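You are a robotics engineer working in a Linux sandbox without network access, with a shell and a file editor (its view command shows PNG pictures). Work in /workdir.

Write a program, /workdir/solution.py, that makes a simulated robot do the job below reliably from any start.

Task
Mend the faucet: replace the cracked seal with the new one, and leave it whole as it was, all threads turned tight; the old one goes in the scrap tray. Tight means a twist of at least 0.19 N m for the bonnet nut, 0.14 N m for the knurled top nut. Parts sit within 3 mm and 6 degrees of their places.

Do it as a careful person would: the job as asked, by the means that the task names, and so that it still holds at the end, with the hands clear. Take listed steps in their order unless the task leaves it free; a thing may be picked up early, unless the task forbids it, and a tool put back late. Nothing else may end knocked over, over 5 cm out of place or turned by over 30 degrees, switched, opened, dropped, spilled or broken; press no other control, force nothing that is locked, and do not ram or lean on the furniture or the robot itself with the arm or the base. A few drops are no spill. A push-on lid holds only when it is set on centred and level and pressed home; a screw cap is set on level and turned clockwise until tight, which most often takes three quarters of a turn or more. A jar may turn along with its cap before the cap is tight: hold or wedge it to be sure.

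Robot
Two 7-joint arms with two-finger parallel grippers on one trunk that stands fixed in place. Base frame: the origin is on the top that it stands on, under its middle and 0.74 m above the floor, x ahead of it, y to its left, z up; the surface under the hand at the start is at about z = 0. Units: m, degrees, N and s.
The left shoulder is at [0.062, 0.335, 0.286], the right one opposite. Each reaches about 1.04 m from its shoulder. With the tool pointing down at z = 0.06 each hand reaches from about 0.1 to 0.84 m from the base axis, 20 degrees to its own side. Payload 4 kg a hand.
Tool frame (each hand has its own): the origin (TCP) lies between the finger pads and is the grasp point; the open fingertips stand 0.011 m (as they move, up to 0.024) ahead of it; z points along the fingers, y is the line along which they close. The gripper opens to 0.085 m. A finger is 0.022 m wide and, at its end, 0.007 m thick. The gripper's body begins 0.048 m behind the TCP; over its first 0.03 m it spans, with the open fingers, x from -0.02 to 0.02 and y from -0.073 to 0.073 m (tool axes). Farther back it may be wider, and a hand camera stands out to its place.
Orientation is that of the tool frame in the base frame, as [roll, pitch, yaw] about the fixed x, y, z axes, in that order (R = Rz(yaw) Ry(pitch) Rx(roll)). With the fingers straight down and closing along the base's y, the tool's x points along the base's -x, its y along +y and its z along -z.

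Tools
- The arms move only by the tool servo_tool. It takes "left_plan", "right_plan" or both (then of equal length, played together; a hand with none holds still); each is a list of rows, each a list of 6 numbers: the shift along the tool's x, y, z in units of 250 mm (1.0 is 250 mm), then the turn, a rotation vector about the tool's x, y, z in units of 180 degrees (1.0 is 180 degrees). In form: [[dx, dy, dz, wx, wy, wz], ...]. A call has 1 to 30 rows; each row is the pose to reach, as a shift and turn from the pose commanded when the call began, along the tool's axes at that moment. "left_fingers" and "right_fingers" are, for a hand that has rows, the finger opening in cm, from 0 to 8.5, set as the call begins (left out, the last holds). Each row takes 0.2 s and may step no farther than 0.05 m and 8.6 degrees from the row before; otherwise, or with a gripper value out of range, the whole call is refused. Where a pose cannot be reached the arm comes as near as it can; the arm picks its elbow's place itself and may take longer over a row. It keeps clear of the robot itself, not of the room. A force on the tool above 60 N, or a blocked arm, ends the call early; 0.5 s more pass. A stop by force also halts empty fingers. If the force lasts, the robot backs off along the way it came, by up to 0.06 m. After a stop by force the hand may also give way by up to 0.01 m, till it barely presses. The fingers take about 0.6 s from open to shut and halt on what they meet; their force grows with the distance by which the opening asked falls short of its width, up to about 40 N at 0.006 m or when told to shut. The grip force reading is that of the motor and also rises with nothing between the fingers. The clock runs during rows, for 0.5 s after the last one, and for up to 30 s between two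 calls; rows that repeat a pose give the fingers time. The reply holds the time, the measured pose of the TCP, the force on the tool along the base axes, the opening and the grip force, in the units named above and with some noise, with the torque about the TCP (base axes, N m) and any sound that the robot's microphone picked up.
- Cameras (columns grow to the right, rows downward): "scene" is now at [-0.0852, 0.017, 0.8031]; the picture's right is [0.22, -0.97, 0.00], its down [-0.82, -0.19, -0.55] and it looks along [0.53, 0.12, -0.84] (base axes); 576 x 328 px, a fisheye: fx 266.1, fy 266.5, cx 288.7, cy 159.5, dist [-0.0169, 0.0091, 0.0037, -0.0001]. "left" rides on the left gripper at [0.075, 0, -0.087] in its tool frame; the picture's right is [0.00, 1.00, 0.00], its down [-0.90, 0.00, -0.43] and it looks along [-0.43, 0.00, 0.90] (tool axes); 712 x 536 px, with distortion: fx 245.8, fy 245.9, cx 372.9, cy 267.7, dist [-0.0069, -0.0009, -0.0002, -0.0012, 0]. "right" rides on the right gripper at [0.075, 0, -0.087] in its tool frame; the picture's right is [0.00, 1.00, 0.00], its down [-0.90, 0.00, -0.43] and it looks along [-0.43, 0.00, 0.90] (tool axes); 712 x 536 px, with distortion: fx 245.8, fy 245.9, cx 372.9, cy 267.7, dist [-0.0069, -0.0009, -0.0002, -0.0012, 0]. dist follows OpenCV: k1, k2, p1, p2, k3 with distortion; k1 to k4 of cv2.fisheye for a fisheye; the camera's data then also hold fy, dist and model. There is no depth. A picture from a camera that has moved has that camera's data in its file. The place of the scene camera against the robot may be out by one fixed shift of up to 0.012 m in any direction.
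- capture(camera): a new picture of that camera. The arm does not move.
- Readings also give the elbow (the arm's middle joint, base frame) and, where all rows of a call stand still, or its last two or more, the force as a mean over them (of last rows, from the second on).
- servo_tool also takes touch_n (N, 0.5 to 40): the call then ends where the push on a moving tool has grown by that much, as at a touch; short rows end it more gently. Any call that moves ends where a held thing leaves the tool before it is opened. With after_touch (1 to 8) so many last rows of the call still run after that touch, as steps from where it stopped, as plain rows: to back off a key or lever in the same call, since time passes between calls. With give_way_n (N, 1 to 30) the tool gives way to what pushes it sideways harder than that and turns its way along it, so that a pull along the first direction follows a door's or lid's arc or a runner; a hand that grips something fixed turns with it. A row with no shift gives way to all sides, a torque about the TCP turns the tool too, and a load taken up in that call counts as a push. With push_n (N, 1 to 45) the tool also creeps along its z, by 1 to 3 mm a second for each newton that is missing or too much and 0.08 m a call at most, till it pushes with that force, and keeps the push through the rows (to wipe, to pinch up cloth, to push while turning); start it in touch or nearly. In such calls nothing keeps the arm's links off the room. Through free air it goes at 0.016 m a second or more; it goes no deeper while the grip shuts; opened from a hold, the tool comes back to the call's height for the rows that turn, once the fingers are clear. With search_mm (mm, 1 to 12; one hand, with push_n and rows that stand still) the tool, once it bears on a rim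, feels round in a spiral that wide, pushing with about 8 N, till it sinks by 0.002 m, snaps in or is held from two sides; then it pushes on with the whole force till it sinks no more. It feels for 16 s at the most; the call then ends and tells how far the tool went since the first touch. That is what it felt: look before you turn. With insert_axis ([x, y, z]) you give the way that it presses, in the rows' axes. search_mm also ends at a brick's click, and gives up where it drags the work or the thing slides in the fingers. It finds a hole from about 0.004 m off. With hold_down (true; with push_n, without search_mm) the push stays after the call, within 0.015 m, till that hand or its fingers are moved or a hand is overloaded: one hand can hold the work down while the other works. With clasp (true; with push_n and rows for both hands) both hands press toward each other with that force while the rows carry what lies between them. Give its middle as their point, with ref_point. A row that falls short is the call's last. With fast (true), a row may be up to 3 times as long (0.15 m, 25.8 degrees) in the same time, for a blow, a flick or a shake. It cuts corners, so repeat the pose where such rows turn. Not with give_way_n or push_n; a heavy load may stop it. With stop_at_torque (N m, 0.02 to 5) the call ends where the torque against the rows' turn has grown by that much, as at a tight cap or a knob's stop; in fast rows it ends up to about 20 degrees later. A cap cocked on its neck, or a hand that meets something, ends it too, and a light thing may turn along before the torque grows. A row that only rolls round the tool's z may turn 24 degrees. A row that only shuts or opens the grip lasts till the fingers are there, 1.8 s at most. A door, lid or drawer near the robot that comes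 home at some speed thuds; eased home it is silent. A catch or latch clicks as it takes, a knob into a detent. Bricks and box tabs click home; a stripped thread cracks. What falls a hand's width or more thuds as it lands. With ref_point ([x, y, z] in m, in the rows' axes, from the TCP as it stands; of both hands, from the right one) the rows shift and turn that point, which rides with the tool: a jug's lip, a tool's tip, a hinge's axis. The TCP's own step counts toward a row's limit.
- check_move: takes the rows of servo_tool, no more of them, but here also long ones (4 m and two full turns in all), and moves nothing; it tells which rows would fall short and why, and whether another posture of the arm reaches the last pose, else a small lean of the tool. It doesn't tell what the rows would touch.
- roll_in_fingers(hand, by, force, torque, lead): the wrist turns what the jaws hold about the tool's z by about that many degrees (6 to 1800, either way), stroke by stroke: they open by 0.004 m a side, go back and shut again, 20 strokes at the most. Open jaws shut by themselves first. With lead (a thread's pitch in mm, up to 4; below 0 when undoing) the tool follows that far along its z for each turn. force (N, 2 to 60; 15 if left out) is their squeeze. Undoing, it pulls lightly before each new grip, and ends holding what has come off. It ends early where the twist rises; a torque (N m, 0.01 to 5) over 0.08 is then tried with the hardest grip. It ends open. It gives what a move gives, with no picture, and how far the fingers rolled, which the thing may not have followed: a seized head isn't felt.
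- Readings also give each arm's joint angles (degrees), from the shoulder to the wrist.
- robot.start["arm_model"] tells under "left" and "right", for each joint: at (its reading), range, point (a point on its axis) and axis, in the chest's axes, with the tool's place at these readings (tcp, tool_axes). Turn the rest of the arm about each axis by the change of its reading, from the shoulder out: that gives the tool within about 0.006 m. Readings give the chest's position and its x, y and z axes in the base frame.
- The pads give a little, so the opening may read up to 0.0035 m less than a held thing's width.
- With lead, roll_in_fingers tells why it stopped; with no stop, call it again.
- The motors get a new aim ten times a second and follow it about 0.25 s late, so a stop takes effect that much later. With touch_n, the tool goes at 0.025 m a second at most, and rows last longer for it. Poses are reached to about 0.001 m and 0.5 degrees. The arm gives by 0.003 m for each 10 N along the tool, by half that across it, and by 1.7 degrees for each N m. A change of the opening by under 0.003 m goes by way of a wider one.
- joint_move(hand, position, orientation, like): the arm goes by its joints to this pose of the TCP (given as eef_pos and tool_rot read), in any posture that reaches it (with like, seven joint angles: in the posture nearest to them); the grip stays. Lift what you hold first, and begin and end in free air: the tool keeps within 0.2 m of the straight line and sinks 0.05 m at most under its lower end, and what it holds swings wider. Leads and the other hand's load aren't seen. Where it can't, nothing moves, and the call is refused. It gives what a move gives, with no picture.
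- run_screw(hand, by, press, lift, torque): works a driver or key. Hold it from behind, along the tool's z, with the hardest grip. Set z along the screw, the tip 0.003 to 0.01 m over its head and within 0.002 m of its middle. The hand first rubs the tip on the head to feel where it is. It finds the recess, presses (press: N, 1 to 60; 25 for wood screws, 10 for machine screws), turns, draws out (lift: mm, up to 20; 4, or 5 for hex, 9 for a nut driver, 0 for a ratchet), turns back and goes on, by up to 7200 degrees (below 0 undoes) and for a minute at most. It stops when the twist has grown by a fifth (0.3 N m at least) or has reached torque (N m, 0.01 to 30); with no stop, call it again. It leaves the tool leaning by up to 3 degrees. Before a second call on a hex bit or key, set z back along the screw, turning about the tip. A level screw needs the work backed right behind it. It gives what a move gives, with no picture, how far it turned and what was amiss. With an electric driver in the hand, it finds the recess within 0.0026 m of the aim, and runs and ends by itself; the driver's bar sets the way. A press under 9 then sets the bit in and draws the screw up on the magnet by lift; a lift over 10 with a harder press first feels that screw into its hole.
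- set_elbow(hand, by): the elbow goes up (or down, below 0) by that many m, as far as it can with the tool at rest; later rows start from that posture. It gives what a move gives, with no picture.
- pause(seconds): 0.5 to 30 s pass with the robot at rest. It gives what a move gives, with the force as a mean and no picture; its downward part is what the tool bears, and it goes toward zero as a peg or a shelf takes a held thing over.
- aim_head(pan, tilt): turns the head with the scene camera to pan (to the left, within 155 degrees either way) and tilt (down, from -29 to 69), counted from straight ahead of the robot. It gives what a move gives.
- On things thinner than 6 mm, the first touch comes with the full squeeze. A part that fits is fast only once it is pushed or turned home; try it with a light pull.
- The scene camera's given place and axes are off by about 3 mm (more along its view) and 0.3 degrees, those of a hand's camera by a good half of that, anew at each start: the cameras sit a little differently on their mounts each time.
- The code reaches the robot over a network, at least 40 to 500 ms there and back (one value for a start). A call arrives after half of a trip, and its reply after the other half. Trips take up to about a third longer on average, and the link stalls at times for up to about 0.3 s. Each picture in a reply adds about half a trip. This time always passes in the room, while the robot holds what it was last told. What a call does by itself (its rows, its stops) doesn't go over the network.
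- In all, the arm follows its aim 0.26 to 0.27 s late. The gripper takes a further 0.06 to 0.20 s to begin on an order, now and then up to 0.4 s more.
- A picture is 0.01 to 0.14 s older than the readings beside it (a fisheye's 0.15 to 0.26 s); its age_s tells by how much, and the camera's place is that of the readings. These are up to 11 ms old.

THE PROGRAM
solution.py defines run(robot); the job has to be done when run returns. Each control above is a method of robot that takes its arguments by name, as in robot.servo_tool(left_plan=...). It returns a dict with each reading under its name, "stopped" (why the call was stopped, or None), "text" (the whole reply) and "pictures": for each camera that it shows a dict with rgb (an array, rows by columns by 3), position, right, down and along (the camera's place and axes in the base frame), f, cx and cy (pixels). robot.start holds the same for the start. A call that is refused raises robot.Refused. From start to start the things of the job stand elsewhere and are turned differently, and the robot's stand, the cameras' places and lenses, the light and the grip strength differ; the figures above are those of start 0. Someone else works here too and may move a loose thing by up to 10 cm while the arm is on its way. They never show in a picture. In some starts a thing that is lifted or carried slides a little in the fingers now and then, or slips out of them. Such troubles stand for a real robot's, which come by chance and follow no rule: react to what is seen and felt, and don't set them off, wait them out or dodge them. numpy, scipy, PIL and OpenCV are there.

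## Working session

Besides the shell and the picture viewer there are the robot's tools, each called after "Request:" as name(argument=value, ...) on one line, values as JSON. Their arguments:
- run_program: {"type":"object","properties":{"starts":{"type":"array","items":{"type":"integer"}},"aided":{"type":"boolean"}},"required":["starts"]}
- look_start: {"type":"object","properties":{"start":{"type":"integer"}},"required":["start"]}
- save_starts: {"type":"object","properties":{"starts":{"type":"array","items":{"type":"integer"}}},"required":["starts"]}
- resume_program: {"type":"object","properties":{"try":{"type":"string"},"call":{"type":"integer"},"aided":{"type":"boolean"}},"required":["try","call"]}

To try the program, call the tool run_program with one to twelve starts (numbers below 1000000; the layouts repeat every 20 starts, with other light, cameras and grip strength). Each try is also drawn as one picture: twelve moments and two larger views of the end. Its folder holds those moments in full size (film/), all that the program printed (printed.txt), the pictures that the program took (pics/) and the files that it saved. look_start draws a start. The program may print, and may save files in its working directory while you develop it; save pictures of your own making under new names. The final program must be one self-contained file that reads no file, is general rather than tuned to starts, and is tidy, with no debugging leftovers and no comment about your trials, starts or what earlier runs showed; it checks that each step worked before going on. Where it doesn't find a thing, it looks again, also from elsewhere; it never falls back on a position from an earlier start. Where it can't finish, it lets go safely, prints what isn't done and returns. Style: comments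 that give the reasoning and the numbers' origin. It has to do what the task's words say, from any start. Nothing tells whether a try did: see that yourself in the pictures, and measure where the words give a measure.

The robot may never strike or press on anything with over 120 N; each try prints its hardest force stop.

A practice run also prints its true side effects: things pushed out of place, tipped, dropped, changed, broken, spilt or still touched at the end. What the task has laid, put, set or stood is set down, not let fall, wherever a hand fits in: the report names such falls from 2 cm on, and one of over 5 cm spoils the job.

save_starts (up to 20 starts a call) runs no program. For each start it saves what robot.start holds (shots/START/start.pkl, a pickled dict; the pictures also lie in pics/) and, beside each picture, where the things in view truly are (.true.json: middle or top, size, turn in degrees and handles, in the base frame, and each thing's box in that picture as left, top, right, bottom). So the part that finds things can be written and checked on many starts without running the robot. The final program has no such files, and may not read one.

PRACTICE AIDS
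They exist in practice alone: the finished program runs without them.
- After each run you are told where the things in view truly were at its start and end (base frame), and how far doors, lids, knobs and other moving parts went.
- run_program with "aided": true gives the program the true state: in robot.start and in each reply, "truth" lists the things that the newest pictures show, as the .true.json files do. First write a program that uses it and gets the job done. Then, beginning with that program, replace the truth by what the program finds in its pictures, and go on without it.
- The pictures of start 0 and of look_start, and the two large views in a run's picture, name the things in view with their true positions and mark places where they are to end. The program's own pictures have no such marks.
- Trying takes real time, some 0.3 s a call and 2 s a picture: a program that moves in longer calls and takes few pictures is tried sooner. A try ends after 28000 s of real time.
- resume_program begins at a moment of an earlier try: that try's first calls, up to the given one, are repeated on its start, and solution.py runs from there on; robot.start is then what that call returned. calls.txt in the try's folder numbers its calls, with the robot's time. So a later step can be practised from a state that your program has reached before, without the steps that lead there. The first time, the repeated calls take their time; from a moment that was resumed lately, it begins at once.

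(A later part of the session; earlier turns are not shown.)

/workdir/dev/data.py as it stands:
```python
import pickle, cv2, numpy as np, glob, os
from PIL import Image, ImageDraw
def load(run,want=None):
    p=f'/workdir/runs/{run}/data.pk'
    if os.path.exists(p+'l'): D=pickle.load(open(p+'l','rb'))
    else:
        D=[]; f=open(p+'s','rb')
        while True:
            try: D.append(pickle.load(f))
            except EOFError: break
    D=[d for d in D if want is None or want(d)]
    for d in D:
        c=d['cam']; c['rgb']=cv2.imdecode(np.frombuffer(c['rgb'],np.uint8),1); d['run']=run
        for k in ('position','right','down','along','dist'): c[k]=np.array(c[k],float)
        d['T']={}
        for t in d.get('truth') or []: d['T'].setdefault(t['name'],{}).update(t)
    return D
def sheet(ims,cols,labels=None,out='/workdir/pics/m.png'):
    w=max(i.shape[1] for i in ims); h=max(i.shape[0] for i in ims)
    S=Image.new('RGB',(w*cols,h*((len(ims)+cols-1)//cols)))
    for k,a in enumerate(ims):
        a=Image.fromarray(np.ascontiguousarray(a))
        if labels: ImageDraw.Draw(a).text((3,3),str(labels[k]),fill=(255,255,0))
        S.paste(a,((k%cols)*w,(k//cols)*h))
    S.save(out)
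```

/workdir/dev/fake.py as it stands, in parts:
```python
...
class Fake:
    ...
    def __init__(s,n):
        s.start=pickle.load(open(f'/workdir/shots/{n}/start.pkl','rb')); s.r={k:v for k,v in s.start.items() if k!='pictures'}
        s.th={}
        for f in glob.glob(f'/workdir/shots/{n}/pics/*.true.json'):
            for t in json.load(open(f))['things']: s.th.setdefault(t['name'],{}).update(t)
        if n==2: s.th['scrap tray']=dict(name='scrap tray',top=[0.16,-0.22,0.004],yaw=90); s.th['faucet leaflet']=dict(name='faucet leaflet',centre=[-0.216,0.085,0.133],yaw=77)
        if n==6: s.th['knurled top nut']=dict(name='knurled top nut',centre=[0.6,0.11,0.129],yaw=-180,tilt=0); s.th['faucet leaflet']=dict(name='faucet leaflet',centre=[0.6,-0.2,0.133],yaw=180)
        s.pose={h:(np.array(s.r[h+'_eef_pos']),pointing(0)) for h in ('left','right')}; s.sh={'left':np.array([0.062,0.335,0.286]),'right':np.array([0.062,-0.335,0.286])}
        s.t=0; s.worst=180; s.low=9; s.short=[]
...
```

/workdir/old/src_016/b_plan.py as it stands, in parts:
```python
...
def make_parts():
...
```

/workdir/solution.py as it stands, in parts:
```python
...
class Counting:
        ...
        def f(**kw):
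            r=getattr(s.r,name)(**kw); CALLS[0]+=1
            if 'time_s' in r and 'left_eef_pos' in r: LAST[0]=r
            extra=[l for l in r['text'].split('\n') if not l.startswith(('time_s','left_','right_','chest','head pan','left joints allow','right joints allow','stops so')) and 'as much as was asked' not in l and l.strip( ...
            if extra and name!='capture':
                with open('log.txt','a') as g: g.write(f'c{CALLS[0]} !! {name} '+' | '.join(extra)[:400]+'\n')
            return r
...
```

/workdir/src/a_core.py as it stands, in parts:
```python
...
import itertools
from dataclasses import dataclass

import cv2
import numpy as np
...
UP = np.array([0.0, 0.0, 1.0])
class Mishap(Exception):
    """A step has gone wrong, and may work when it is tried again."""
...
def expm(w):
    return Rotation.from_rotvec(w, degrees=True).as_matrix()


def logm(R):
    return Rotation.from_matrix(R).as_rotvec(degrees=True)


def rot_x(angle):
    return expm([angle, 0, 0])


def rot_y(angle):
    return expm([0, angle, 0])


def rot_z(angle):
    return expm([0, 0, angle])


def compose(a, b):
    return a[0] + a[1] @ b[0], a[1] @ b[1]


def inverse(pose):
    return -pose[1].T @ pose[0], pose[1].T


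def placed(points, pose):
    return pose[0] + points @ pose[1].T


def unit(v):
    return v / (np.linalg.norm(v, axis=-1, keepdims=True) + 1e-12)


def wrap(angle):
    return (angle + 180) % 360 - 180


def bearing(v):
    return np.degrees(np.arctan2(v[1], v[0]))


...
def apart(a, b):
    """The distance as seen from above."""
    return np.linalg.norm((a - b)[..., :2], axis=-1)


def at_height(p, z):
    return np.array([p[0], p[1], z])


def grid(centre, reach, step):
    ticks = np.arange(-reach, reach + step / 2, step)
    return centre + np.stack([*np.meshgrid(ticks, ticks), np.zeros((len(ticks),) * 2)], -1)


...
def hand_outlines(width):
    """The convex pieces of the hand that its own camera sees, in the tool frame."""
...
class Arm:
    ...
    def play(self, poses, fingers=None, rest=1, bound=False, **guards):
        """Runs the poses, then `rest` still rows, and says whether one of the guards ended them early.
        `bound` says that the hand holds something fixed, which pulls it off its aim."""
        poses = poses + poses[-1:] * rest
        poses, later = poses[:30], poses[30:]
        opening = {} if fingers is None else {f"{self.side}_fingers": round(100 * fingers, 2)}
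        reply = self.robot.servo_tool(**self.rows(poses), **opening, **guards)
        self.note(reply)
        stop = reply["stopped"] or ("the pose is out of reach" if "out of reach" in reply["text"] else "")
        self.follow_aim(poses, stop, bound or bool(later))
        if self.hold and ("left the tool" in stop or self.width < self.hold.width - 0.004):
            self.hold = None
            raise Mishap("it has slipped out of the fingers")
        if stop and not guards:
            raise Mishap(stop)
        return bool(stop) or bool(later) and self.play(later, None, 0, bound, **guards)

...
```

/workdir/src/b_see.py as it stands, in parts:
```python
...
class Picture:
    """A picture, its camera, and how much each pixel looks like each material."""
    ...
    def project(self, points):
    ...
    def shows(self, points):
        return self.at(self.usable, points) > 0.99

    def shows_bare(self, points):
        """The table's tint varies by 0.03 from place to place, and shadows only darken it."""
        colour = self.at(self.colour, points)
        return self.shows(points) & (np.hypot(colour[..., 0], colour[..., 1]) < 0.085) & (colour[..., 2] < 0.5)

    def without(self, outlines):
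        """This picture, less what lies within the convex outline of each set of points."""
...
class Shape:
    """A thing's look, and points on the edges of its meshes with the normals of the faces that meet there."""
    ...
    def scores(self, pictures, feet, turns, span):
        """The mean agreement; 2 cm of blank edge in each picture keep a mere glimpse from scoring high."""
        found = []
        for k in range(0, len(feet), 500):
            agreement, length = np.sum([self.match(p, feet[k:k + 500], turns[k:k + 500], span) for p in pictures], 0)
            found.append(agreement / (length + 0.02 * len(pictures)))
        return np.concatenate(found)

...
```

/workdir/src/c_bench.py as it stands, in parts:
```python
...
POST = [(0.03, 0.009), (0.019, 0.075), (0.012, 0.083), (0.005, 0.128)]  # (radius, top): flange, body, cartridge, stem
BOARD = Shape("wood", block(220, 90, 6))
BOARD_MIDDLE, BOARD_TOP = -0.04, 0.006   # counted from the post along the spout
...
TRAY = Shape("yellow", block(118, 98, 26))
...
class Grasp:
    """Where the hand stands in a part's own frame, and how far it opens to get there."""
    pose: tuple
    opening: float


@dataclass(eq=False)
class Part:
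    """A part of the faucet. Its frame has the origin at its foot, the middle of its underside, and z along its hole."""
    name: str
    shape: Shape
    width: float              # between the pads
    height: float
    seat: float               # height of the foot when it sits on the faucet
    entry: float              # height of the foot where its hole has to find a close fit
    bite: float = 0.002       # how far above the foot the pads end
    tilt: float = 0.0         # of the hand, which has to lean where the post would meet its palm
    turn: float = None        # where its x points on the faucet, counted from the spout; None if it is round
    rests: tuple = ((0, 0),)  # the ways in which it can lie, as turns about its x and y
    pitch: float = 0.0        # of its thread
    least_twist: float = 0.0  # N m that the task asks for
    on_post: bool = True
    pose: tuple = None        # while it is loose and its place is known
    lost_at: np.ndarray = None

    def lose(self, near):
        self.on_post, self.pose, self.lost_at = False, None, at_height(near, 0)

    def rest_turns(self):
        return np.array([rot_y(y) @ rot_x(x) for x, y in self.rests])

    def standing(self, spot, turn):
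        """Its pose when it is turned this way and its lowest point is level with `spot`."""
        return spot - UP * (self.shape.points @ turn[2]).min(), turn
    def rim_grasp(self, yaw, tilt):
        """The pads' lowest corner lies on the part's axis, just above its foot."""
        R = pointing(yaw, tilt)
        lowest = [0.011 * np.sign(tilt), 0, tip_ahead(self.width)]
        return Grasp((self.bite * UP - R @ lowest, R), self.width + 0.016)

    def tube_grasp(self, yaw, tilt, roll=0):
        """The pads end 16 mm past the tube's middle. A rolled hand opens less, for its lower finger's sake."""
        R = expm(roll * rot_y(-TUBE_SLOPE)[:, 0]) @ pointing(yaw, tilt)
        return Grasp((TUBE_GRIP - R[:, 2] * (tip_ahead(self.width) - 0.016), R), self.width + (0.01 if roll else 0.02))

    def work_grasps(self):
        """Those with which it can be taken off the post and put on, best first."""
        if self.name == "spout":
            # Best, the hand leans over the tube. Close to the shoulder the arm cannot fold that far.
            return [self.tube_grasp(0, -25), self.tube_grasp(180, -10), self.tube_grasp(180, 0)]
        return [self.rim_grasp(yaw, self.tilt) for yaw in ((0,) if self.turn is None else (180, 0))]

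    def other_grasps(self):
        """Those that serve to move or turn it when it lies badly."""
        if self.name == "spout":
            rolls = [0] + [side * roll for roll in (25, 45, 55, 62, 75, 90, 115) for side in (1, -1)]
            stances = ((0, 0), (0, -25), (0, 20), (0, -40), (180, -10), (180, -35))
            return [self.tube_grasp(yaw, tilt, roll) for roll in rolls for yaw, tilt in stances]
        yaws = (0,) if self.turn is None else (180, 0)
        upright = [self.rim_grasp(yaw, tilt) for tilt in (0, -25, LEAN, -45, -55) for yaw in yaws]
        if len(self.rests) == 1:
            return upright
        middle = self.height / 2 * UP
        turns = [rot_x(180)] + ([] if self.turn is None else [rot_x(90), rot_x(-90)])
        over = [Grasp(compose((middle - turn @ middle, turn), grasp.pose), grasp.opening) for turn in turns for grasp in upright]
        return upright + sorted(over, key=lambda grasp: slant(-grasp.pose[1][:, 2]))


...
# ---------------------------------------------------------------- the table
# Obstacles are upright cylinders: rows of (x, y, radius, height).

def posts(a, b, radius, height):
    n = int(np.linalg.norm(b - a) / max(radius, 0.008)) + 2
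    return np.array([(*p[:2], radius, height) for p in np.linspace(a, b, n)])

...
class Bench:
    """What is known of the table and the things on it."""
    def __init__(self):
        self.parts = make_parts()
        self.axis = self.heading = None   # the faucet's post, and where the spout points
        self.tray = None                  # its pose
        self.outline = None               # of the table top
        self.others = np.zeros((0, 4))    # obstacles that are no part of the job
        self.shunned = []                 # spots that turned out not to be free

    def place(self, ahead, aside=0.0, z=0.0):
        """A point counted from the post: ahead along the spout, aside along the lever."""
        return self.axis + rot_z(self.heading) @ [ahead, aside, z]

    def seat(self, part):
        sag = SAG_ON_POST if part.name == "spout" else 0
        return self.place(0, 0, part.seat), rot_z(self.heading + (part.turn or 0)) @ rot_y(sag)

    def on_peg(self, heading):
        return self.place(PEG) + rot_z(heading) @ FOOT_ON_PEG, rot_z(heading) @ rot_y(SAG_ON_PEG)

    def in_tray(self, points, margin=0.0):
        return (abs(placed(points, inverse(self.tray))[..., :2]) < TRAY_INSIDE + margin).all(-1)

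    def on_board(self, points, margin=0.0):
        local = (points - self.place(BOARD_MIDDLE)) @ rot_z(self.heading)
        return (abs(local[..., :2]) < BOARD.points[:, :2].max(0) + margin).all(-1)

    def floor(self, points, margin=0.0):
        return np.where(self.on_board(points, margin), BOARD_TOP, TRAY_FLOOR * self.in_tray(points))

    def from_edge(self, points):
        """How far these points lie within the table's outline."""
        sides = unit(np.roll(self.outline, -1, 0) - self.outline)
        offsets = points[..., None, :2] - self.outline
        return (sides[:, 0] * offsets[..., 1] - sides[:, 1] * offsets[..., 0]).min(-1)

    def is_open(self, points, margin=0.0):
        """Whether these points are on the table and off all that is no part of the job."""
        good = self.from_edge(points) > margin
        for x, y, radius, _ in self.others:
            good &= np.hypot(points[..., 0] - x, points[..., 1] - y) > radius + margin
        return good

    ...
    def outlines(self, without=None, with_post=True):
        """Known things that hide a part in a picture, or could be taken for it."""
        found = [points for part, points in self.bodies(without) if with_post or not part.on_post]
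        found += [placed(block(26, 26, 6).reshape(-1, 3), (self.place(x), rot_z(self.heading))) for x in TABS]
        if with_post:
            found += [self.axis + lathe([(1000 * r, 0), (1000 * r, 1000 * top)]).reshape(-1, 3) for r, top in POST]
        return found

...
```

View /workdir/runs/016_start43/film.png

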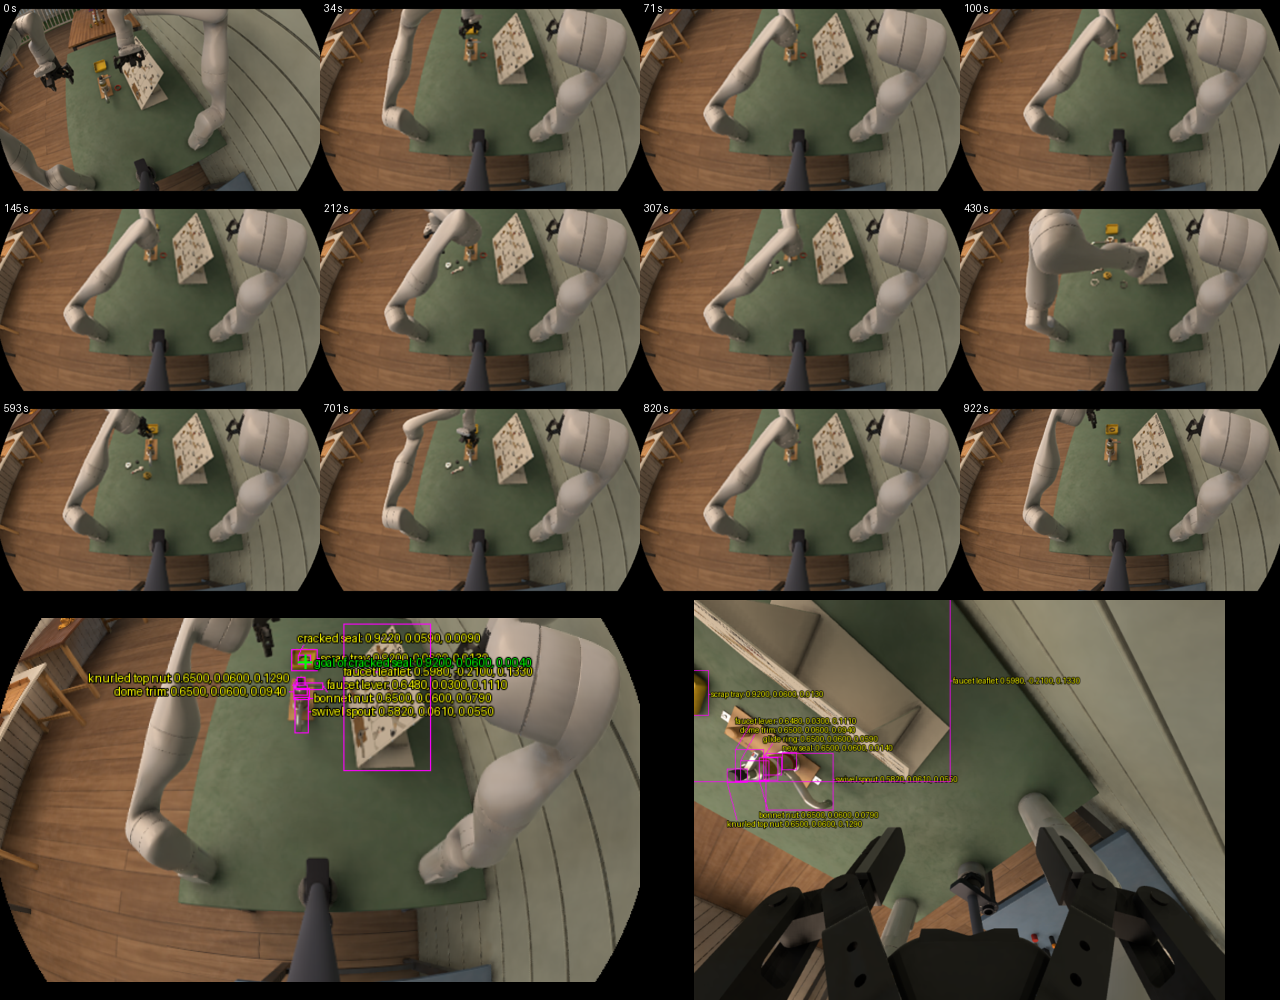

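```bash
cd /workdir; grep -n "opening" old/src_016/b_plan.py; cat > dev/vt.py <<'EOF'
import sys,os,time,pickle,glob; sys.path.insert(0,'/workdir/dev')
from data import load, sheet
for _f in sorted(glob.glob('/workdir/src/[a-d]_*.py')):
    if not _f.endswith('d_job.py'): exec(open(_f).read())
N={'top nut':'knurled top nut','lever':'faucet lever','dome':'dome trim','bonnet nut':'bonnet nut','glide ring':'glide ring','spout':'swivel spout','cracked seal':'cracked seal','new seal':'new seal'}
RUNS=sorted(os.path.basename(p) for p in glob.glob('/workdir/runs/01[56]_*'))
PARTS=make_parts()
def pic(d,mount=np.zeros(3)):
    c=dict(d['cam']); c['position']=c['position']+mount@np.array([c['right'],c['down'],c['along']])
    p=Picture(c,grid(at_height(d['p'],0),0.25,0.005),[placed(x,(d['p'],d['R'])) for x in hand_outlines(d['w'])]); p.rgb=c['rgb']; return p
def draw(p,shape,pose,h=60,size=300,at=None,im=None):
    foot,Q=pose; eye=Q.T@(p.position-foot); f=[n@eye>(n*shape.points).sum(1) for n in (shape.one,shape.other)]
    v=(f[0]!=f[1])|(f[0]&shape.sharp); uv=p.project(foot+shape.points@Q.T); c=uv.mean(0) if at is None else at
    if im is None: im=cv2.resize(cv2.getRectSubPix(p.rgb,(2*h,2*h),tuple(map(float,c))),(size,size),interpolation=cv2.INTER_CUBIC)
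    for q,o in zip(uv[v],(f[0]!=f[1])[v]):
        x,y=((q-c+h)*size/(2*h)-0.5); cv2.circle(im,(int(round(x)),int(round(y))),1,(0,255,255) if o else (255,0,255),-1)
    return im
def true_pose(d,name=None):
    name=name or d['part']; t=d['T'].get(N[name])
    if not t: return None
    c=np.array(t['centre'])
    if name=='lever': Q=rot_z(t['yaw']+90); return c-Q@[0.03,0,0.0085],Q
    if name=='spout': Q=rot_z(t['yaw'])@rot_y(t['tilt']); return c-Q@[0.0685,0,0.0365],Q
    return c-[0,0,t['size'][2]/2],np.eye(3)
EOF
cat > /tmp/w1.py <<'EOF'
exec(open('/workdir/dev/vt.py').read())
M=pickle.load(open('/tmp/mounts.pk','rb'))
ims=[]
for run in ('016_start43','016_start34'):
    for d in load(run,lambda d:(d['tag'],d['part']) in(('v45',None),('v135',None),('before','cracked seal'),('over spot','cracked seal'))):
        tp=true_pose(d,'spout')
        if tp is None: continue
        print(d['tag'],d['T']['swivel spout'], tp[0])
        p=pic(d,M[run]); ims.append(draw(p,PARTS['spout'].shape,tp,110,440))
sheet(ims[:6],3)
EOF
python3 /tmp/w1.py
```

```text
22:    def opening(self):
26:    def narrow_opening(self):
66:def hand_points(opening):
68:    half, points = opening / 2, []
69:    boxes = [((-0.011, 0.011), (half, half + 0.009), (-0.02, tip_ahead(opening))),   # pad
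v45 {'name': 'swivel spout', 'centre': [0.581, 0.06, 0.055], 'size': [0.185, 0.049, 0.073], 'yaw': -180.0, 'tilt': 1, 'foot_top_z': [0.017, 0.092]} [0.65012658 0.06       0.01970105]
v135 {'name': 'swivel spout', 'centre': [0.581, 0.06, 0.055], 'size': [0.185, 0.049, 0.073], 'yaw': -180.0, 'tilt': 1, 'foot_top_z': [0.017, 0.092]} [0.65012658 0.06       0.01970105]
before {'name': 'swivel spout', 'centre': [0.742, 0.132, 0.027], 'size': [0.185, 0.049, 0.073], 'yaw': 105.0, 'tilt': 17, 'foot_top_z': [-0.034, 0.089]} [0.76171643 0.05841727 0.01212234]
over spot {'name': 'swivel spout', 'centre': [0.742, 0.132, 0.027], 'size': [0.185, 0.049, 0.073], 'yaw': 105.0, 'tilt': 17, 'foot_top_z': [-0.034, 0.089]} [0.76171643 0.05841727 0.01212234]
over spot {'name': 'swivel spout', 'centre': [0.742, 0.132, 0.027], 'size': [0.185, 0.049, 0.073], 'yaw': 105.0, 'tilt': 17, 'foot_top_z': [-0.034, 0.089]} [0.76171643 0.05841727 0.01212234]
v45 {'name': 'swivel spout', 'centre': [0.481, 0.11, 0.055], 'size': [0.185, 0.049, 0.073], 'yaw': -180.0, 'tilt': 1, 'foot_top_z': [0.017, 0.092]} [0.55012658 0.11       0.01970105]
v135 {'name': 'swivel spout', 'centre': [0.481, 0.11, 0.055], 'size': [0.185, 0.049, 0.073], 'yaw': -180.0, 'tilt': 1, 'foot_top_z': [0.017, 0.092]} [0.55012658 0.11       0.01970105]
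before {'name': 'swivel spout', 'centre': [0.641, 0.181, 0.027], 'size': [0.185, 0.049, 0.073], 'yaw': 105.0, 'tilt': 17, 'foot_top_z': [-0.034, 0.089]} [0.66071643 0.10741727 0.01212234]
over spot {'name': 'swivel spout', 'centre': [0.641, 0.181, 0.027], 'size': [0.185, 0.049, 0.073], 'yaw': 105.0, 'tilt': 17, 'foot_top_z': [-0.034, 0.089]} [0.66071643 0.10741727 0.01212234]
```

View /workdir/pics/m.png

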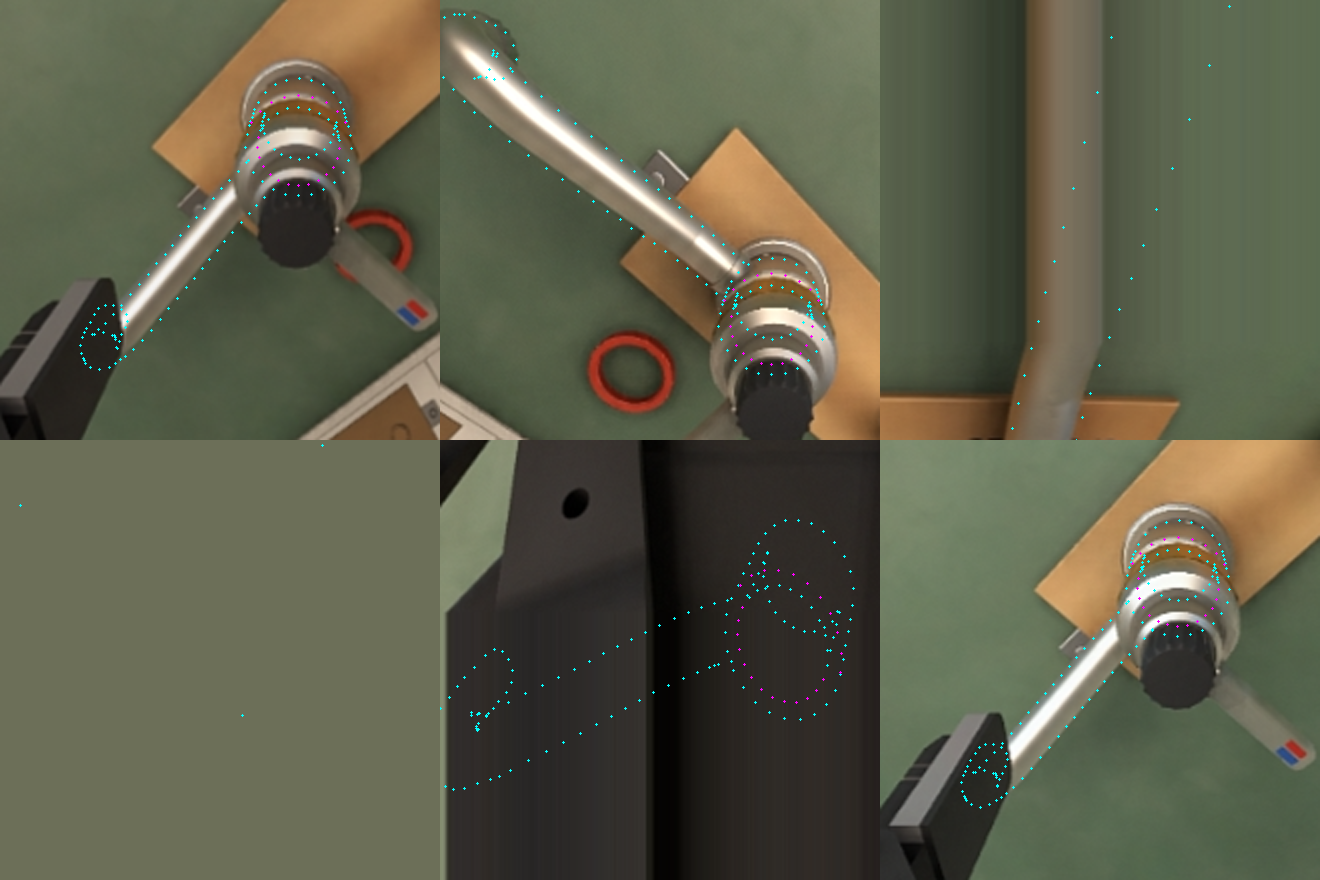

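```bash
cd /workdir; sed -n 18,30p old/src_016/b_plan.py; cat > /tmp/w1.py <<'EOF'
exec(open('/workdir/dev/vt.py').read())
M=pickle.load(open('/tmp/mounts.pk','rb'))
C=[]
for run in RUNS[::2]:
    for d in load(run,lambda d:d['tag'] in('locate','parked','just over','near spot','lifted','before','after','fail')):
        tp=true_pose(d,'spout')
        if tp is None or d['cam']['model']=='fisheye' or d['T']['swivel spout']['tilt']>20: continue
        p=pic(d,M[run]); e=placed(np.array([[0.15,0,0.03]]),tp)
        if not p.shows(e)[0]: continue
        v=(e[0]-p.position); dist=np.linalg.norm(v); side=np.hypot(*(unit(v)@tp[1])[:2])
        C.append((side/dist,d['T']['swivel spout']['tilt'],draw(p,PARTS['spout'].shape,tp,45,330,at=p.project(e)[0])))
C.sort(key=lambda c:-c[0])
sheet([c[2] for c in C if c[1]<5][:4]+[c[2] for c in C if c[1]>5][:4],4)
EOF
python3 /tmp/w1.py
```

```text
    spot: np.ndarray = None   # its foot while it lies on the table
    heading: float = 0.0      # for the lever: where its arm points there

    @property
    def opening(self):
        return 2 * self.radius + 0.016

    @property
    def narrow_opening(self):
        """Enough to let go of it, and little enough for the fingers to fit into the tray."""
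        return 2 * self.radius + 0.009
```

View /workdir/pics/m.png

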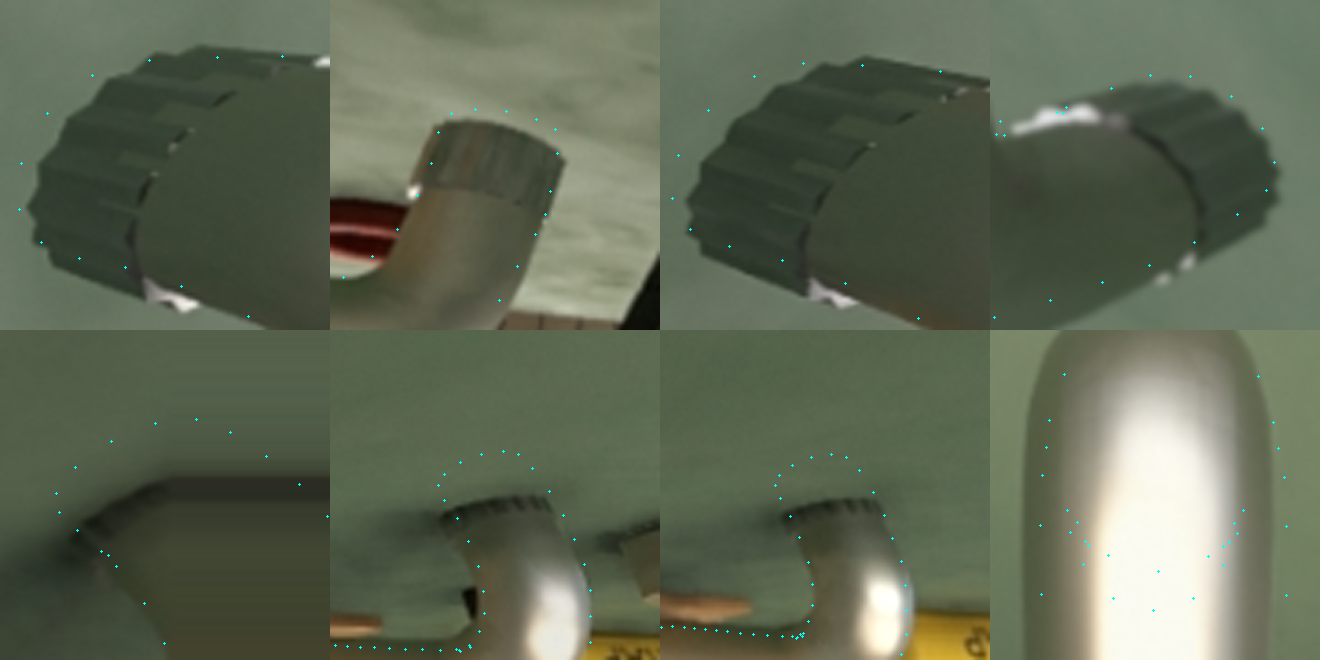

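```bash
cd /workdir; git init -q . 2>/dev/null; mv src/d_job.py old/d_job_old.py
cat > src/d_eyes.py <<'EOF'


# ---------------------------------------------------------------- finding things

SEEN = 0.5    # a shape in its true place scores 0.55 to 1.3
LYING = np.array([0.004, 0.004, 0, 0, 0, 10])
ANY_WAY = np.array([0.003, 0.003, 0.003, 8, 8, 8])


class Eyes:
    """Takes pictures, and enters what they show in the bench."""

    def __init__(self, robot, arm, bench):
        self.robot, self.arm, self.bench = robot, arm, bench
        self.mount_error = np.zeros(3)  # of the hand's camera, in its own axes
        self.random = np.random.default_rng(0)

    def look(self):
        """The hand camera's picture, without the hand."""
        arm = self.arm
        shot = self.robot.capture(camera=arm.side)["pictures"][arm.side]
        hand = [placed(points, (arm.pos, arm.rot)) for points in hand_outlines(arm.width)]
        picture = Picture(shot, grid(at_height(arm.pos, 0), 0.25, 0.005), hand)
        picture.position += self.mount_error @ picture.axes
        return picture

    def guesses(self, pictures, shape, cells, turns=np.eye(3)[None], count=5000):
        """Poses on the table that put some point of the shape where one of the cells has its look."""
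        cells = cells.reshape(-1, 3)
        picture, cell = np.nonzero([p.at(p.looks[shape.look] * p.usable, cells) > 0.5 for p in pictures])
        if not len(cell):
            picture, cell = np.nonzero([np.ones(len(cells))])
        chosen = self.random.integers(len(cell), size=count)
        eyes, cells = np.array([p.position for p in pictures])[picture[chosen]], cells[cell[chosen]]
        turns = expm(np.outer(self.random.uniform(0, 360, count), UP)) @ self.random.choice(turns, count)
        points = np.einsum("nij,nj->ni", turns, self.random.choice(shape.points, count))
        heights = points[:, 2] - (turns[:, 2] @ shape.points.T).min(1)
        return cells + (eyes - cells) * (heights / eyes[:, 2])[:, None] - points, turns

    def on_table(self, centre, reach):
        cells = grid(centre, reach, 0.004)
        return cells[self.bench.is_open(cells)]

    # ------------------------------------------------------------ the room

    def overview(self, pan):
        """The head's picture, from which the table's outline is taken: the largest stretch of its colour."""
        self.arm.note(self.robot.aim_head(pan=pan, tilt=64))
        ahead = rot_z(pan)[:, 0]
        scene = Picture(self.robot.capture(camera="scene")["pictures"]["scene"], grid(0.35 * ahead, 0.3, 0.01))
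        cells = grid(0.5 * ahead, 0.75, 0.006)
        labels, count = ndimage.label(ndimage.binary_opening(scene.shows_bare(cells), iterations=3))
        if not count:
            raise Mishap("the head's picture shows no table")
        table = cells[labels == np.bincount(labels[labels > 0]).argmax()]
        self.bench.outline = cv2.convexHull(table[:, :2].astype(np.float32))[:, 0]
        return scene

    def find_board(self, pictures, near, reach):
        score, pose = BOARD.fit(pictures, self.guesses(pictures, BOARD, self.on_table(near, reach)), LYING)
        if score < SEEN:
            raise Mishap("the faucet's board is not in the picture")
        return pose

    def place_faucet(self, pictures, board):
        """The board is the same both ways round; the spout tells at which end the post stands."""
        bench, spout = self.bench, self.bench.parts["spout"]

        def try_heading(heading):
            bench.heading, bench.axis = heading, at_height(board[0], 0) - BOARD_MIDDLE * rot_z(heading)[:, 0]
            return spout.shape.fit(pictures, bench.seat(spout), np.array([0.002, 0.002, 0.002, 0, 0, 2]), (4, 2.5, 1.5))[0]
        try_heading(max((bearing(board[1][:, 0]) + turn for turn in (0, 180)), key=try_heading))

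    def calibrate(self, pictures, board):
        """The board's true pose, from views all round. The camera's mounting error turns with the hand,
        so it cancels in their mean, and is what remains in each."""
        fits = [BOARD.fit([p], board, np.array([0.003, 0.003, 0.002, 0, 0, 1]))[1] for p in pictures]
        middle = at_height(np.mean([foot for foot, _ in fits], 0), 0)
        self.mount_error = np.mean([p.axes @ (middle - foot) for p, (foot, _) in zip(pictures, fits)], 0)
        for picture in pictures:
            picture.position += self.mount_error @ picture.axes
        return middle, rot_z(bearing(sum(turn[:, 0] for _, turn in fits)))

    def find_tray(self, pictures, near, reach):
        """Says whether it is seen. The bonnet nut and the post are yellow too, so they are left out."""
        pictures = [p.without(self.bench.outlines(self.bench.parts["cracked seal"])) for p in pictures]
        score, pose = TRAY.fit(pictures, self.guesses(pictures, TRAY, self.on_table(near, reach)), LYING)
        if score > SEEN:
            self.bench.tray = pose
        return score > SEEN

    def map_others(self, pictures):
        """Where no picture shows the bare table, and nothing of the job explains that, something else stands.
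        Its height is not measured: it is taken to rise as steeply as a folded card stands, to 0.27 m."""
        bench = self.bench
        cells = grid(at_height(bench.outline.mean(0), 0), 0.75, 0.012)
        covered = ~np.any([p.shows_bare(cells) for p in pictures], 0) & (bench.from_edge(cells) > 0.012)
        covered &= ~bench.on_board(cells, 0.03) & ~bench.in_tray(cells, 0.03)
        covered = ndimage.binary_opening(covered, np.ones((4, 4)))  # wider than a seal's rim or the spout's tube
        heights = np.minimum(0.27, 0.02 + 2 * 0.012 * ndimage.distance_transform_edt(covered))
        bench.others = np.vstack([ROBOT, np.c_[cells[covered][:, :2], np.full(covered.sum(), 0.012), heights[covered]]])

    # ------------------------------------------------------------ loose parts

    def best_fit(self, part, pictures, poses, spread):
        """Near these poses. A pose between them has more freedom to fit by chance, so it has to score clearly higher."""
        resting = part.shape.fit(pictures, poses, spread)
        feet, turns = (np.repeat(each, 1 + 2000 // len(each), 0) for each in poses)
        askew = expm(self.random.normal(0, 15, (len(feet), 3))) @ turns
        feet = feet + (turns - askew) @ part.shape.middle + self.random.normal(0, 0.003, feet.shape)
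        score, pose = part.shape.fit(pictures, (np.vstack([feet, [resting[1][0]]]), np.vstack([askew, [resting[1][1]]])), ANY_WAY)
        return max(resting, (score - 0.06, pose), key=lambda fit: fit[0])

    def find(self, part, pictures, near, reach):
        """(score, pose) of a part that may lie anywhere near, or may have fallen onto the post or the peg."""
        bench = self.bench
        off_post = [p.without(bench.outlines(part)) for p in pictures]
        feet, turns = self.guesses(off_post, part.shape, self.on_table(near, reach), part.rest_turns())
        feet[:, 2] += bench.floor(feet + turns @ part.shape.middle)
        fits = [self.best_fit(part, off_post, (feet, turns), LYING)]
        headings = [0] if part.turn is None else range(0, 360, 5)
        caught = [[(bench.place(0, 0, z), rot_z(heading)) for z in np.arange(part.seat, POST[-1][1], 0.003) for heading in headings]]
        if part.name == "spout":
            caught.append([bench.on_peg(heading) for heading in headings])
        if apart(near, bench.axis) < reach + 0.1:
            on_post = [p.without(bench.outlines(part, with_post=False)) for p in pictures]
            for poses in caught:
                fits.append(self.best_fit(part, on_post, map_poses(poses), np.array([0.001, 0.001, 0.002, 0, 0, 3])))
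        # Where the fingers have already found nothing, a likeness counts for less.
        return max(((score - 0.1 * sum(apart(pose[0], miss) < 0.01 for miss in part.missed), pose) for score, pose in fits),
                   key=lambda fit: fit[0])

    def confirm(self, part):
        """Looks whether the part still lies where it was, and gives the shift that leads to its true place."""
        picture = self.look().without(self.bench.outlines(part))
        spread = np.array([0.003, 0.003, 0, 0, 0, 0 if part.turn is None else 2])
        score, pose = part.shape.fit([picture], part.pose, spread, (4, 2.5, 1.5, 1.5, 1, 1, 1))
        off = apart(pose[0], part.pose[0])
        if score < SEEN or off > 0.008:
            raise Mishap("it is not where it was")
        if off < 0.0025:
            # Picture and memory agree, and each is good to a millimetre, so their mean is better than either.
            pose = (pose[0] + part.pose[0]) / 2, part.pose[1] @ expm(logm(part.pose[1].T @ pose[1]) / 2)
        return compose(pose, inverse(part.pose))

    def slide(self, part, pose):
        """How far below this pose a held part hangs."""
        drops = np.arange(-0.006, 0.02, 0.0005)
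        feet, turns = pose[0] - np.outer(drops, UP), np.array([pose[1]] * len(drops))
        return drops[part.shape.scores([self.look()], feet, turns, 2.5).argmax()]

    def is_bare(self, points, hidden):
        """Whether the table is free under these points."""
        picture, ground = self.look().without([hidden]), points * [1, 1, 0]
        ground = np.vstack([ground, (ground + ground.mean(0)) / 2])
        return np.mean(picture.shows(ground) & ~picture.shows_bare(ground)) < 0.15


def map_poses(poses):
    return tuple(map(np.array, zip(*poses)))
EOF
python3 - <<'EOF'
import re
p='/workdir/src/c_bench.py'; s=open(p).read()
s=s.replace('''    pose: tuple
    opening: float

''','''    pose: tuple
    opening: float
    width: float


@dataclass(eq=False)
class Hold(Grasp):
    """A grasp as it has turned out; its opening is enough to let go."""
    part: "Part"
    kind: Grasp

''')
s=s.replace('''    lost_at: np.ndarray = None
''','''    lost_at: np.ndarray = None
    missed: tuple = ()        # places where the fingers did not find it
''')
s=s.replace("self.width + 0.016)","self.width + 0.016, self.width)").replace("self.width + (0.01 if roll else 0.02))","self.width + (0.01 if roll else 0.02), self.width)")
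s=s.replace('''    def work_grasps(self):''','''    @cached_property
    def work_grasps(self):''').replace('''    def other_grasps(self):''','''    @cached_property
    def other_grasps(self):''')
s=s.replace('''        turns = [rot_x(180)] + ([] if self.turn is None else [rot_x(90), rot_x(-90)])
        over = [Grasp(compose((middle - turn @ middle, turn), grasp.pose), grasp.opening) for turn in turns for grasp in upright]
''','''        ways = [(rot_x(180), self.width)] + [(rot_x(side), self.height) for side in (90, -90) if self.turn is not None]
        over = [Grasp(compose((middle - turn @ middle, turn), grasp.pose), grasp.opening, width)
                for turn, width in ways for grasp in upright]
''')
s=s.replace("self.others = np.zeros((0, 4))    # obstacles that are no part of the job","self.others = ROBOT               # obstacles that are no part of the job")
s=s.replace('''# Obstacles are upright cylinders: rows of (x, y, radius, height).
''','''# Obstacles are upright cylinders: rows of (x, y, radius, height).

ROBOT = np.array([(0, 0, 0.07, 1), (0.06, 0.33, 0.07, 1), (0.06, -0.33, 0.07, 1)])  # its trunk and the arms' feet

''')
open(p,'w').write(s)
p='/workdir/src/a_core.py'; s=open(p).read()
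s=s.replace("from dataclasses import dataclass\n","from dataclasses import dataclass\nfrom functools import cached_property\n")
s=s.replace('''        if self.hold and ("left the tool" in stop or self.width < self.hold.width - 0.004):
            self.hold = None
            raise Mishap("it has slipped out of the fingers")
        if stop and not guards:
''','''        if self.hold and self.width < self.hold.width - 0.004:
            self.hold.part.lose(self.pos)
            self.hold = None
            raise Mishap("it has slipped out of the fingers")
        if stop and not guards or "left the tool" in stop:
''')
open(p,'w').write(s)
EOF
cat > /tmp/w2.py <<'EOF'
exec(open('/workdir/dev/vt.py').read())
class FR:
    def aim_head(s,**k): return None
    def capture(s,camera): return {'pictures':{camera:s.d['cam']}}
class FA:
    side='left'
    def note(s,r): pass
def at(d): fr.d=d; fa.pos,fa.rot,fa.width=d['p'],d['R'],d['w']
fr,fa=FR(),FA()
_fit=Shape.fit; SC=[]
def fit(s,*a,**k):
    r=_fit(s,*a,**k); SC.append(round(float(r[0]),2)); return r
Shape.fit=fit
ims=[]; lb=[]
for run in RUNS[int(sys.argv[1])::2]:
    D={d['tag']:d for d in load(run,lambda d:d['tag'] in('scene','high','v45','v135','v225','v315'))}
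    T={}
    for d in D.values(): T.update(d['T'])
    b=Bench(); e=Eyes(fr,fa,b); t0=time.time(); SC.clear()
    try:
        at(D['scene']); scene=e.overview(0)
        rough=e.find_board([scene],np.array([0.5,0,0]),0.6)
        at(D['high']); high=e.look(); board=e.find_board([high],rough[0],0.15); e.place_faucet([high],board)
        views=[]
        for k in('v45','v135','v225','v315'): at(D[k]); views.append(e.look())
        board=e.calibrate(views,board); high.position+=e.mount_error@high.axes; e.place_faucet(views,board)
        scene.position+=at_height(board[0]-rough[0],0)
        ok=e.find_tray(views+[high],b.axis,0.6); e.map_others([scene,high]+views)
        s,pose=e.find(b.parts['new seal'],views+[high],b.axis,0.5)
        ax=at_height(T['knurled top nut']['centre'],0)
        print(run[-2:],'rough',(1000*(rough[0]-board[0]))[:2].round(),'axis',(1000*(b.axis-ax))[:2].round(1),'hd',round(wrap(b.heading-T['knurled top nut']['yaw']),2),'tray',(1000*(b.tray[0]-T['scrap tray']['top']))[:2].round(1),round((bearing(b.tray[1][:,0])-T['scrap tray']['yaw']+90)%180-90,1),'seal',(1000*(pose[0]-T['new seal']['centre']+0.005*UP)).round(1),len(b.others),SC,round(time.time()-t0))
        pickle.dump((b.axis,b.heading,b.tray,b.outline,b.others,pose,e.mount_error),open(f'/tmp/sv_{run}.pk','wb'))
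    except Exception as x:
        import traceback; traceback.print_exc(); print(run,'FAIL',SC)
EOF
export OMP_NUM_THREADS=1; (python3 /tmp/w2.py 0 > /tmp/o0 2>&1 & python3 /tmp/w2.py 1 > /tmp/o1 2>&1; wait); cat /tmp/o0 /tmp/o1 | cut -c1-260 | head -60
```

```text
20 rough [ 7. -5.] axis [ 0.  -0.3] hd -0.05 tray [ 1.3 -1.7] 0.5 seal [ 0.7 -0.6  0. ] 1420 [1.16, 1.06, 0.23, 0.79, 0.79, 1.12, 1.11, 1.05, 1.09, 0.21, 0.68, 0.68, 1.11, 1.26, 1.27, 0.38, 0.38] 35
22 rough [-8. -1.] axis [-0.6  0.4] hd 0.1 tray [-1.4 -0.5] 0.5 seal [-1.4  0.6  0. ] 886 [1.1, 1.13, 0.76, 0.22, 0.76, 1.09, 1.08, 1.04, 1.06, 0.63, 0.21, 0.63, 1.09, 1.25, 1.26, 0.37, 0.37] 28
24 rough [-3.  5.] axis [-1.2 -0.8] hd 0.01 tray [ 0.1 -1.7] 0.5 seal [ 1.2 -0.9  4.8] 1103 [1.0, 1.04, 0.22, 0.79, 0.79, 1.14, 1.11, 1.07, 1.09, 0.21, 0.65, 0.65, 1.12, 1.18, 1.25, 0.38, 0.38] 26
29 rough [-2. -1.] axis [-0.6 -0.4] hd 0.02 tray [ 1.2 -1.5] 0.6 seal [ 0.4 -0.9  0. ] 1223 [1.18, 1.07, 0.71, 0.21, 0.71, 1.09, 1.08, 1.0, 1.04, 0.64, 0.2, 0.64, 1.11, 1.24, 1.26, 0.34, 0.36] 24
35 rough [4. 0.] axis [0.2 0.2] hd 0.05 tray [ 2.1 -1.9] -0.4 seal [0.7 0.4 0. ] 1294 [1.17, 1.16, 0.22, 0.76, 0.76, 1.15, 1.13, 1.08, 1.1, 0.21, 0.66, 0.66, 1.12, 1.31, 1.33, 0.37, 0.38] 27
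37 rough [-4.  1.] axis [-0.5 -0.8] hd 0.01 tray [ 0.9 -3.2] 0.3 seal [ 0.5 -1.3  0. ] 1317 [1.19, 1.03, 0.73, 0.21, 0.73, 1.08, 1.08, 1.01, 1.04, 0.66, 0.21, 0.66, 1.1, 1.26, 1.27, 0.35, 0.36] 31
22 rough [-8. -1.] axis [-0.4  0.3] hd 0.09 tray [-2.9 -0.6] 0.4 seal [-1.3  0.5  0. ] 907 [1.1, 1.12, 0.22, 0.76, 0.76, 1.09, 1.07, 1.04, 1.07, 0.21, 0.63, 0.63, 1.08, 1.26, 1.27, 0.36, 0.37] 28
27 rough [19.  5.] axis [-0.3  0.7] hd 0.13 tray [ 1.  -0.3] -0.5 seal [-0.5 -0.1  0. ] 1375 [1.07, 1.06, 0.22, 0.74, 0.74, 1.11, 1.1, 1.04, 1.07, 0.21, 0.65, 0.65, 1.15, 1.26, 1.27, 0.32, 0.35] 26
30 rough [-10.   2.] axis [-1.5 -0.1] hd -0.13 tray [-1.7 -3.3] 0.0 seal [0.6 0.2 0. ] 1393 [1.05, 0.9, 0.77, 0.26, 0.77, 1.05, 1.02, 1.01, 1.01, 0.66, 0.25, 0.66, 1.11, 1.28, 1.29, 0.35, 0.36] 25
32 rough [2. 3.] axis [ 0.4 -0.2] hd 0.03 tray [ 1.4 -0.5] 0.5 seal [ 1.  -0.1  0. ] 1388 [1.15, 1.08, 0.77, 0.23, 0.77, 1.1, 1.08, 1.04, 1.06, 0.67, 0.22, 0.67, 1.12, 1.29, 1.31, 0.38, 0.38] 27
35 rough [ 3. -1.] axis [0.5 0.3] hd 0.05 tray [ 2.3 -0.6] 0.4 seal [0.9 0.4 0. ] 1309 [1.17, 1.15, 0.22, 0.76, 0.76, 1.15, 1.13, 1.09, 1.1, 0.22, 0.66, 0.66, 1.15, 1.31, 1.32, 0.37, 0.37] 29
42 rough [0. 5.] axis [-1.   1.2] hd -0.11 tray [-4.  -0.2] -0.6 seal [-0.9  1.1  0. ] 858 [1.09, 1.17, 0.23, 0.78, 0.78, 1.14, 1.12, 1.08, 1.09, 0.22, 0.65, 0.65, 1.14, 1.31, 1.32, 0.37, 0.37] 29
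21 rough [-1.  3.] axis [-1.  -0.1] hd -0.04 tray [-0.5 -3.5] -0.4 seal [-1. -0.  0.] 1194 [0.98, 1.14, 0.26, 0.77, 0.77, 1.07, 1.09, 1.02, 1.06, 0.22, 0.65, 0.65, 0.99, 1.27, 1.27, 0.36, 0.37] 35
23 rough [11. -5.] axis [-0.8 -0.4] hd -0.08 tray [ 0.1 -3. ] 0.3 seal [-0.2 -0.2  0. ] 1488 [1.1, 1.17, 0.78, 0.22, 0.78, 1.15, 1.13, 1.07, 1.1, 0.67, 0.22, 0.67, 1.14, 1.32, 1.34, 0.38, 0.38] 30
25 rough [ 8. -5.] axis [ 0.5 -0.9] hd 0.01 tray [ 1.8 -3.3] -0.5 seal [ 1.5 -1.6  0. ] 1437 [1.0, 1.15, 0.78, 0.23, 0.78, 1.14, 1.13, 1.09, 1.1, 0.67, 0.22, 0.67, 1.13, 1.32, 1.33, 0.39, 0.38] 26
33 rough [4. 3.] axis [-0.5  0.6] hd 0.11 tray [ 0.6 -0. ] -0.2 seal [ 0.5 -0.5  0. ] 1163 [1.11, 1.2, 0.77, 0.23, 0.77, 1.13, 1.12, 1.06, 1.09, 0.68, 0.22, 0.68, 1.12, 1.25, 1.28, 0.39, 0.38] 25
36 rough [2. 4.] axis [-0.1 -0.6] hd 0.12 tray [ 0.5 -3.2] 0.1 seal [ 0.9 -1.3  0. ] 1176 [1.0, 1.09, 0.79, 0.28, 0.79, 1.13, 1.12, 1.09, 1.12, 0.7, 0.24, 0.7, 1.11, 1.31, 1.33, 0.38, 0.39] 28
39 rough [ 2. -1.] axis [-0.6 -0.7] hd 0.22 tray [ 0.6 -0.5] 0.9 seal [-0.3 -0.8  0. ] 1106 [1.14, 1.16, 0.22, 0.79, 0.79, 1.13, 1.11, 1.08, 1.08, 0.21, 0.69, 0.69, 1.12, 1.17, 1.21, 0.38, 0.38] 30
26 rough [2. 4.] axis [ 0.4 -0. ] hd -0.02 tray [ 2.1 -1.1] 0.0 seal [ 0.5 -0.3  0. ] 1079 [1.02, 1.12, 0.22, 0.76, 0.76, 1.14, 1.11, 1.07, 1.1, 0.22, 0.66, 0.66, 1.14, 1.31, 1.32, 0.35, 0.37] 29
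28 rough [3. 4.] axis [-1.   0.9] hd 0.19 tray [0.3 0.6] 0.2 seal [ 0.4  0.4 -0. ] 794 [1.11, 0.99, 0.74, 0.21, 0.74, 1.08, 1.08, 1.02, 1.06, 0.63, 0.21, 0.63, 1.13, 1.27, 1.29, 0.35, 0.37] 25
31 rough [11.  3.] axis [0.5 0. ] hd 0.15 tray [ 1.9 -1.6] -0.7 seal [1.7 0.3 0. ] 1341 [1.14, 1.15, 0.23, 0.8, 0.8, 1.14, 1.1, 1.07, 1.09, 0.21, 0.68, 0.68, 1.14, 1.32, 1.33, 0.38, 0.38] 25
34 rough [3. 6.] axis [-0.7  0.2] hd 0.27 tray [1.1 0.3] 0.6 seal [-1.8  0.   0. ] 1584 [0.99, 1.17, 0.22, 0.78, 0.78, 1.15, 1.12, 1.08, 1.1, 0.21, 0.7, 0.7, 1.15, 1.37, 1.38, 0.38, 0.38] 26
38 rough [-4.  5.] axis [-0.6 -0. ] hd -0.16 tray [ 1.2 -1.4] -0.2 seal [0.6 0.5 0. ] 1216 [1.01, 1.16, 0.78, 0.23, 0.78, 1.14, 1.13, 1.09, 1.12, 0.66, 0.21, 0.66, 1.13, 1.27, 1.29, 0.37, 0.37] 29
43 rough [ 5. 10.] axis [-0.5  1.2] hd -0.05 tray [ 0.6 -1.2] -1.0 seal [0.2 1.4 0. ] 1379 [1.12, 1.03, 0.25, 0.76, 0.76, 1.13, 1.12, 1.05, 1.09, 0.22, 0.67, 0.67, 1.15, 1.33, 1.35, 0.38, 0.38] 29
```

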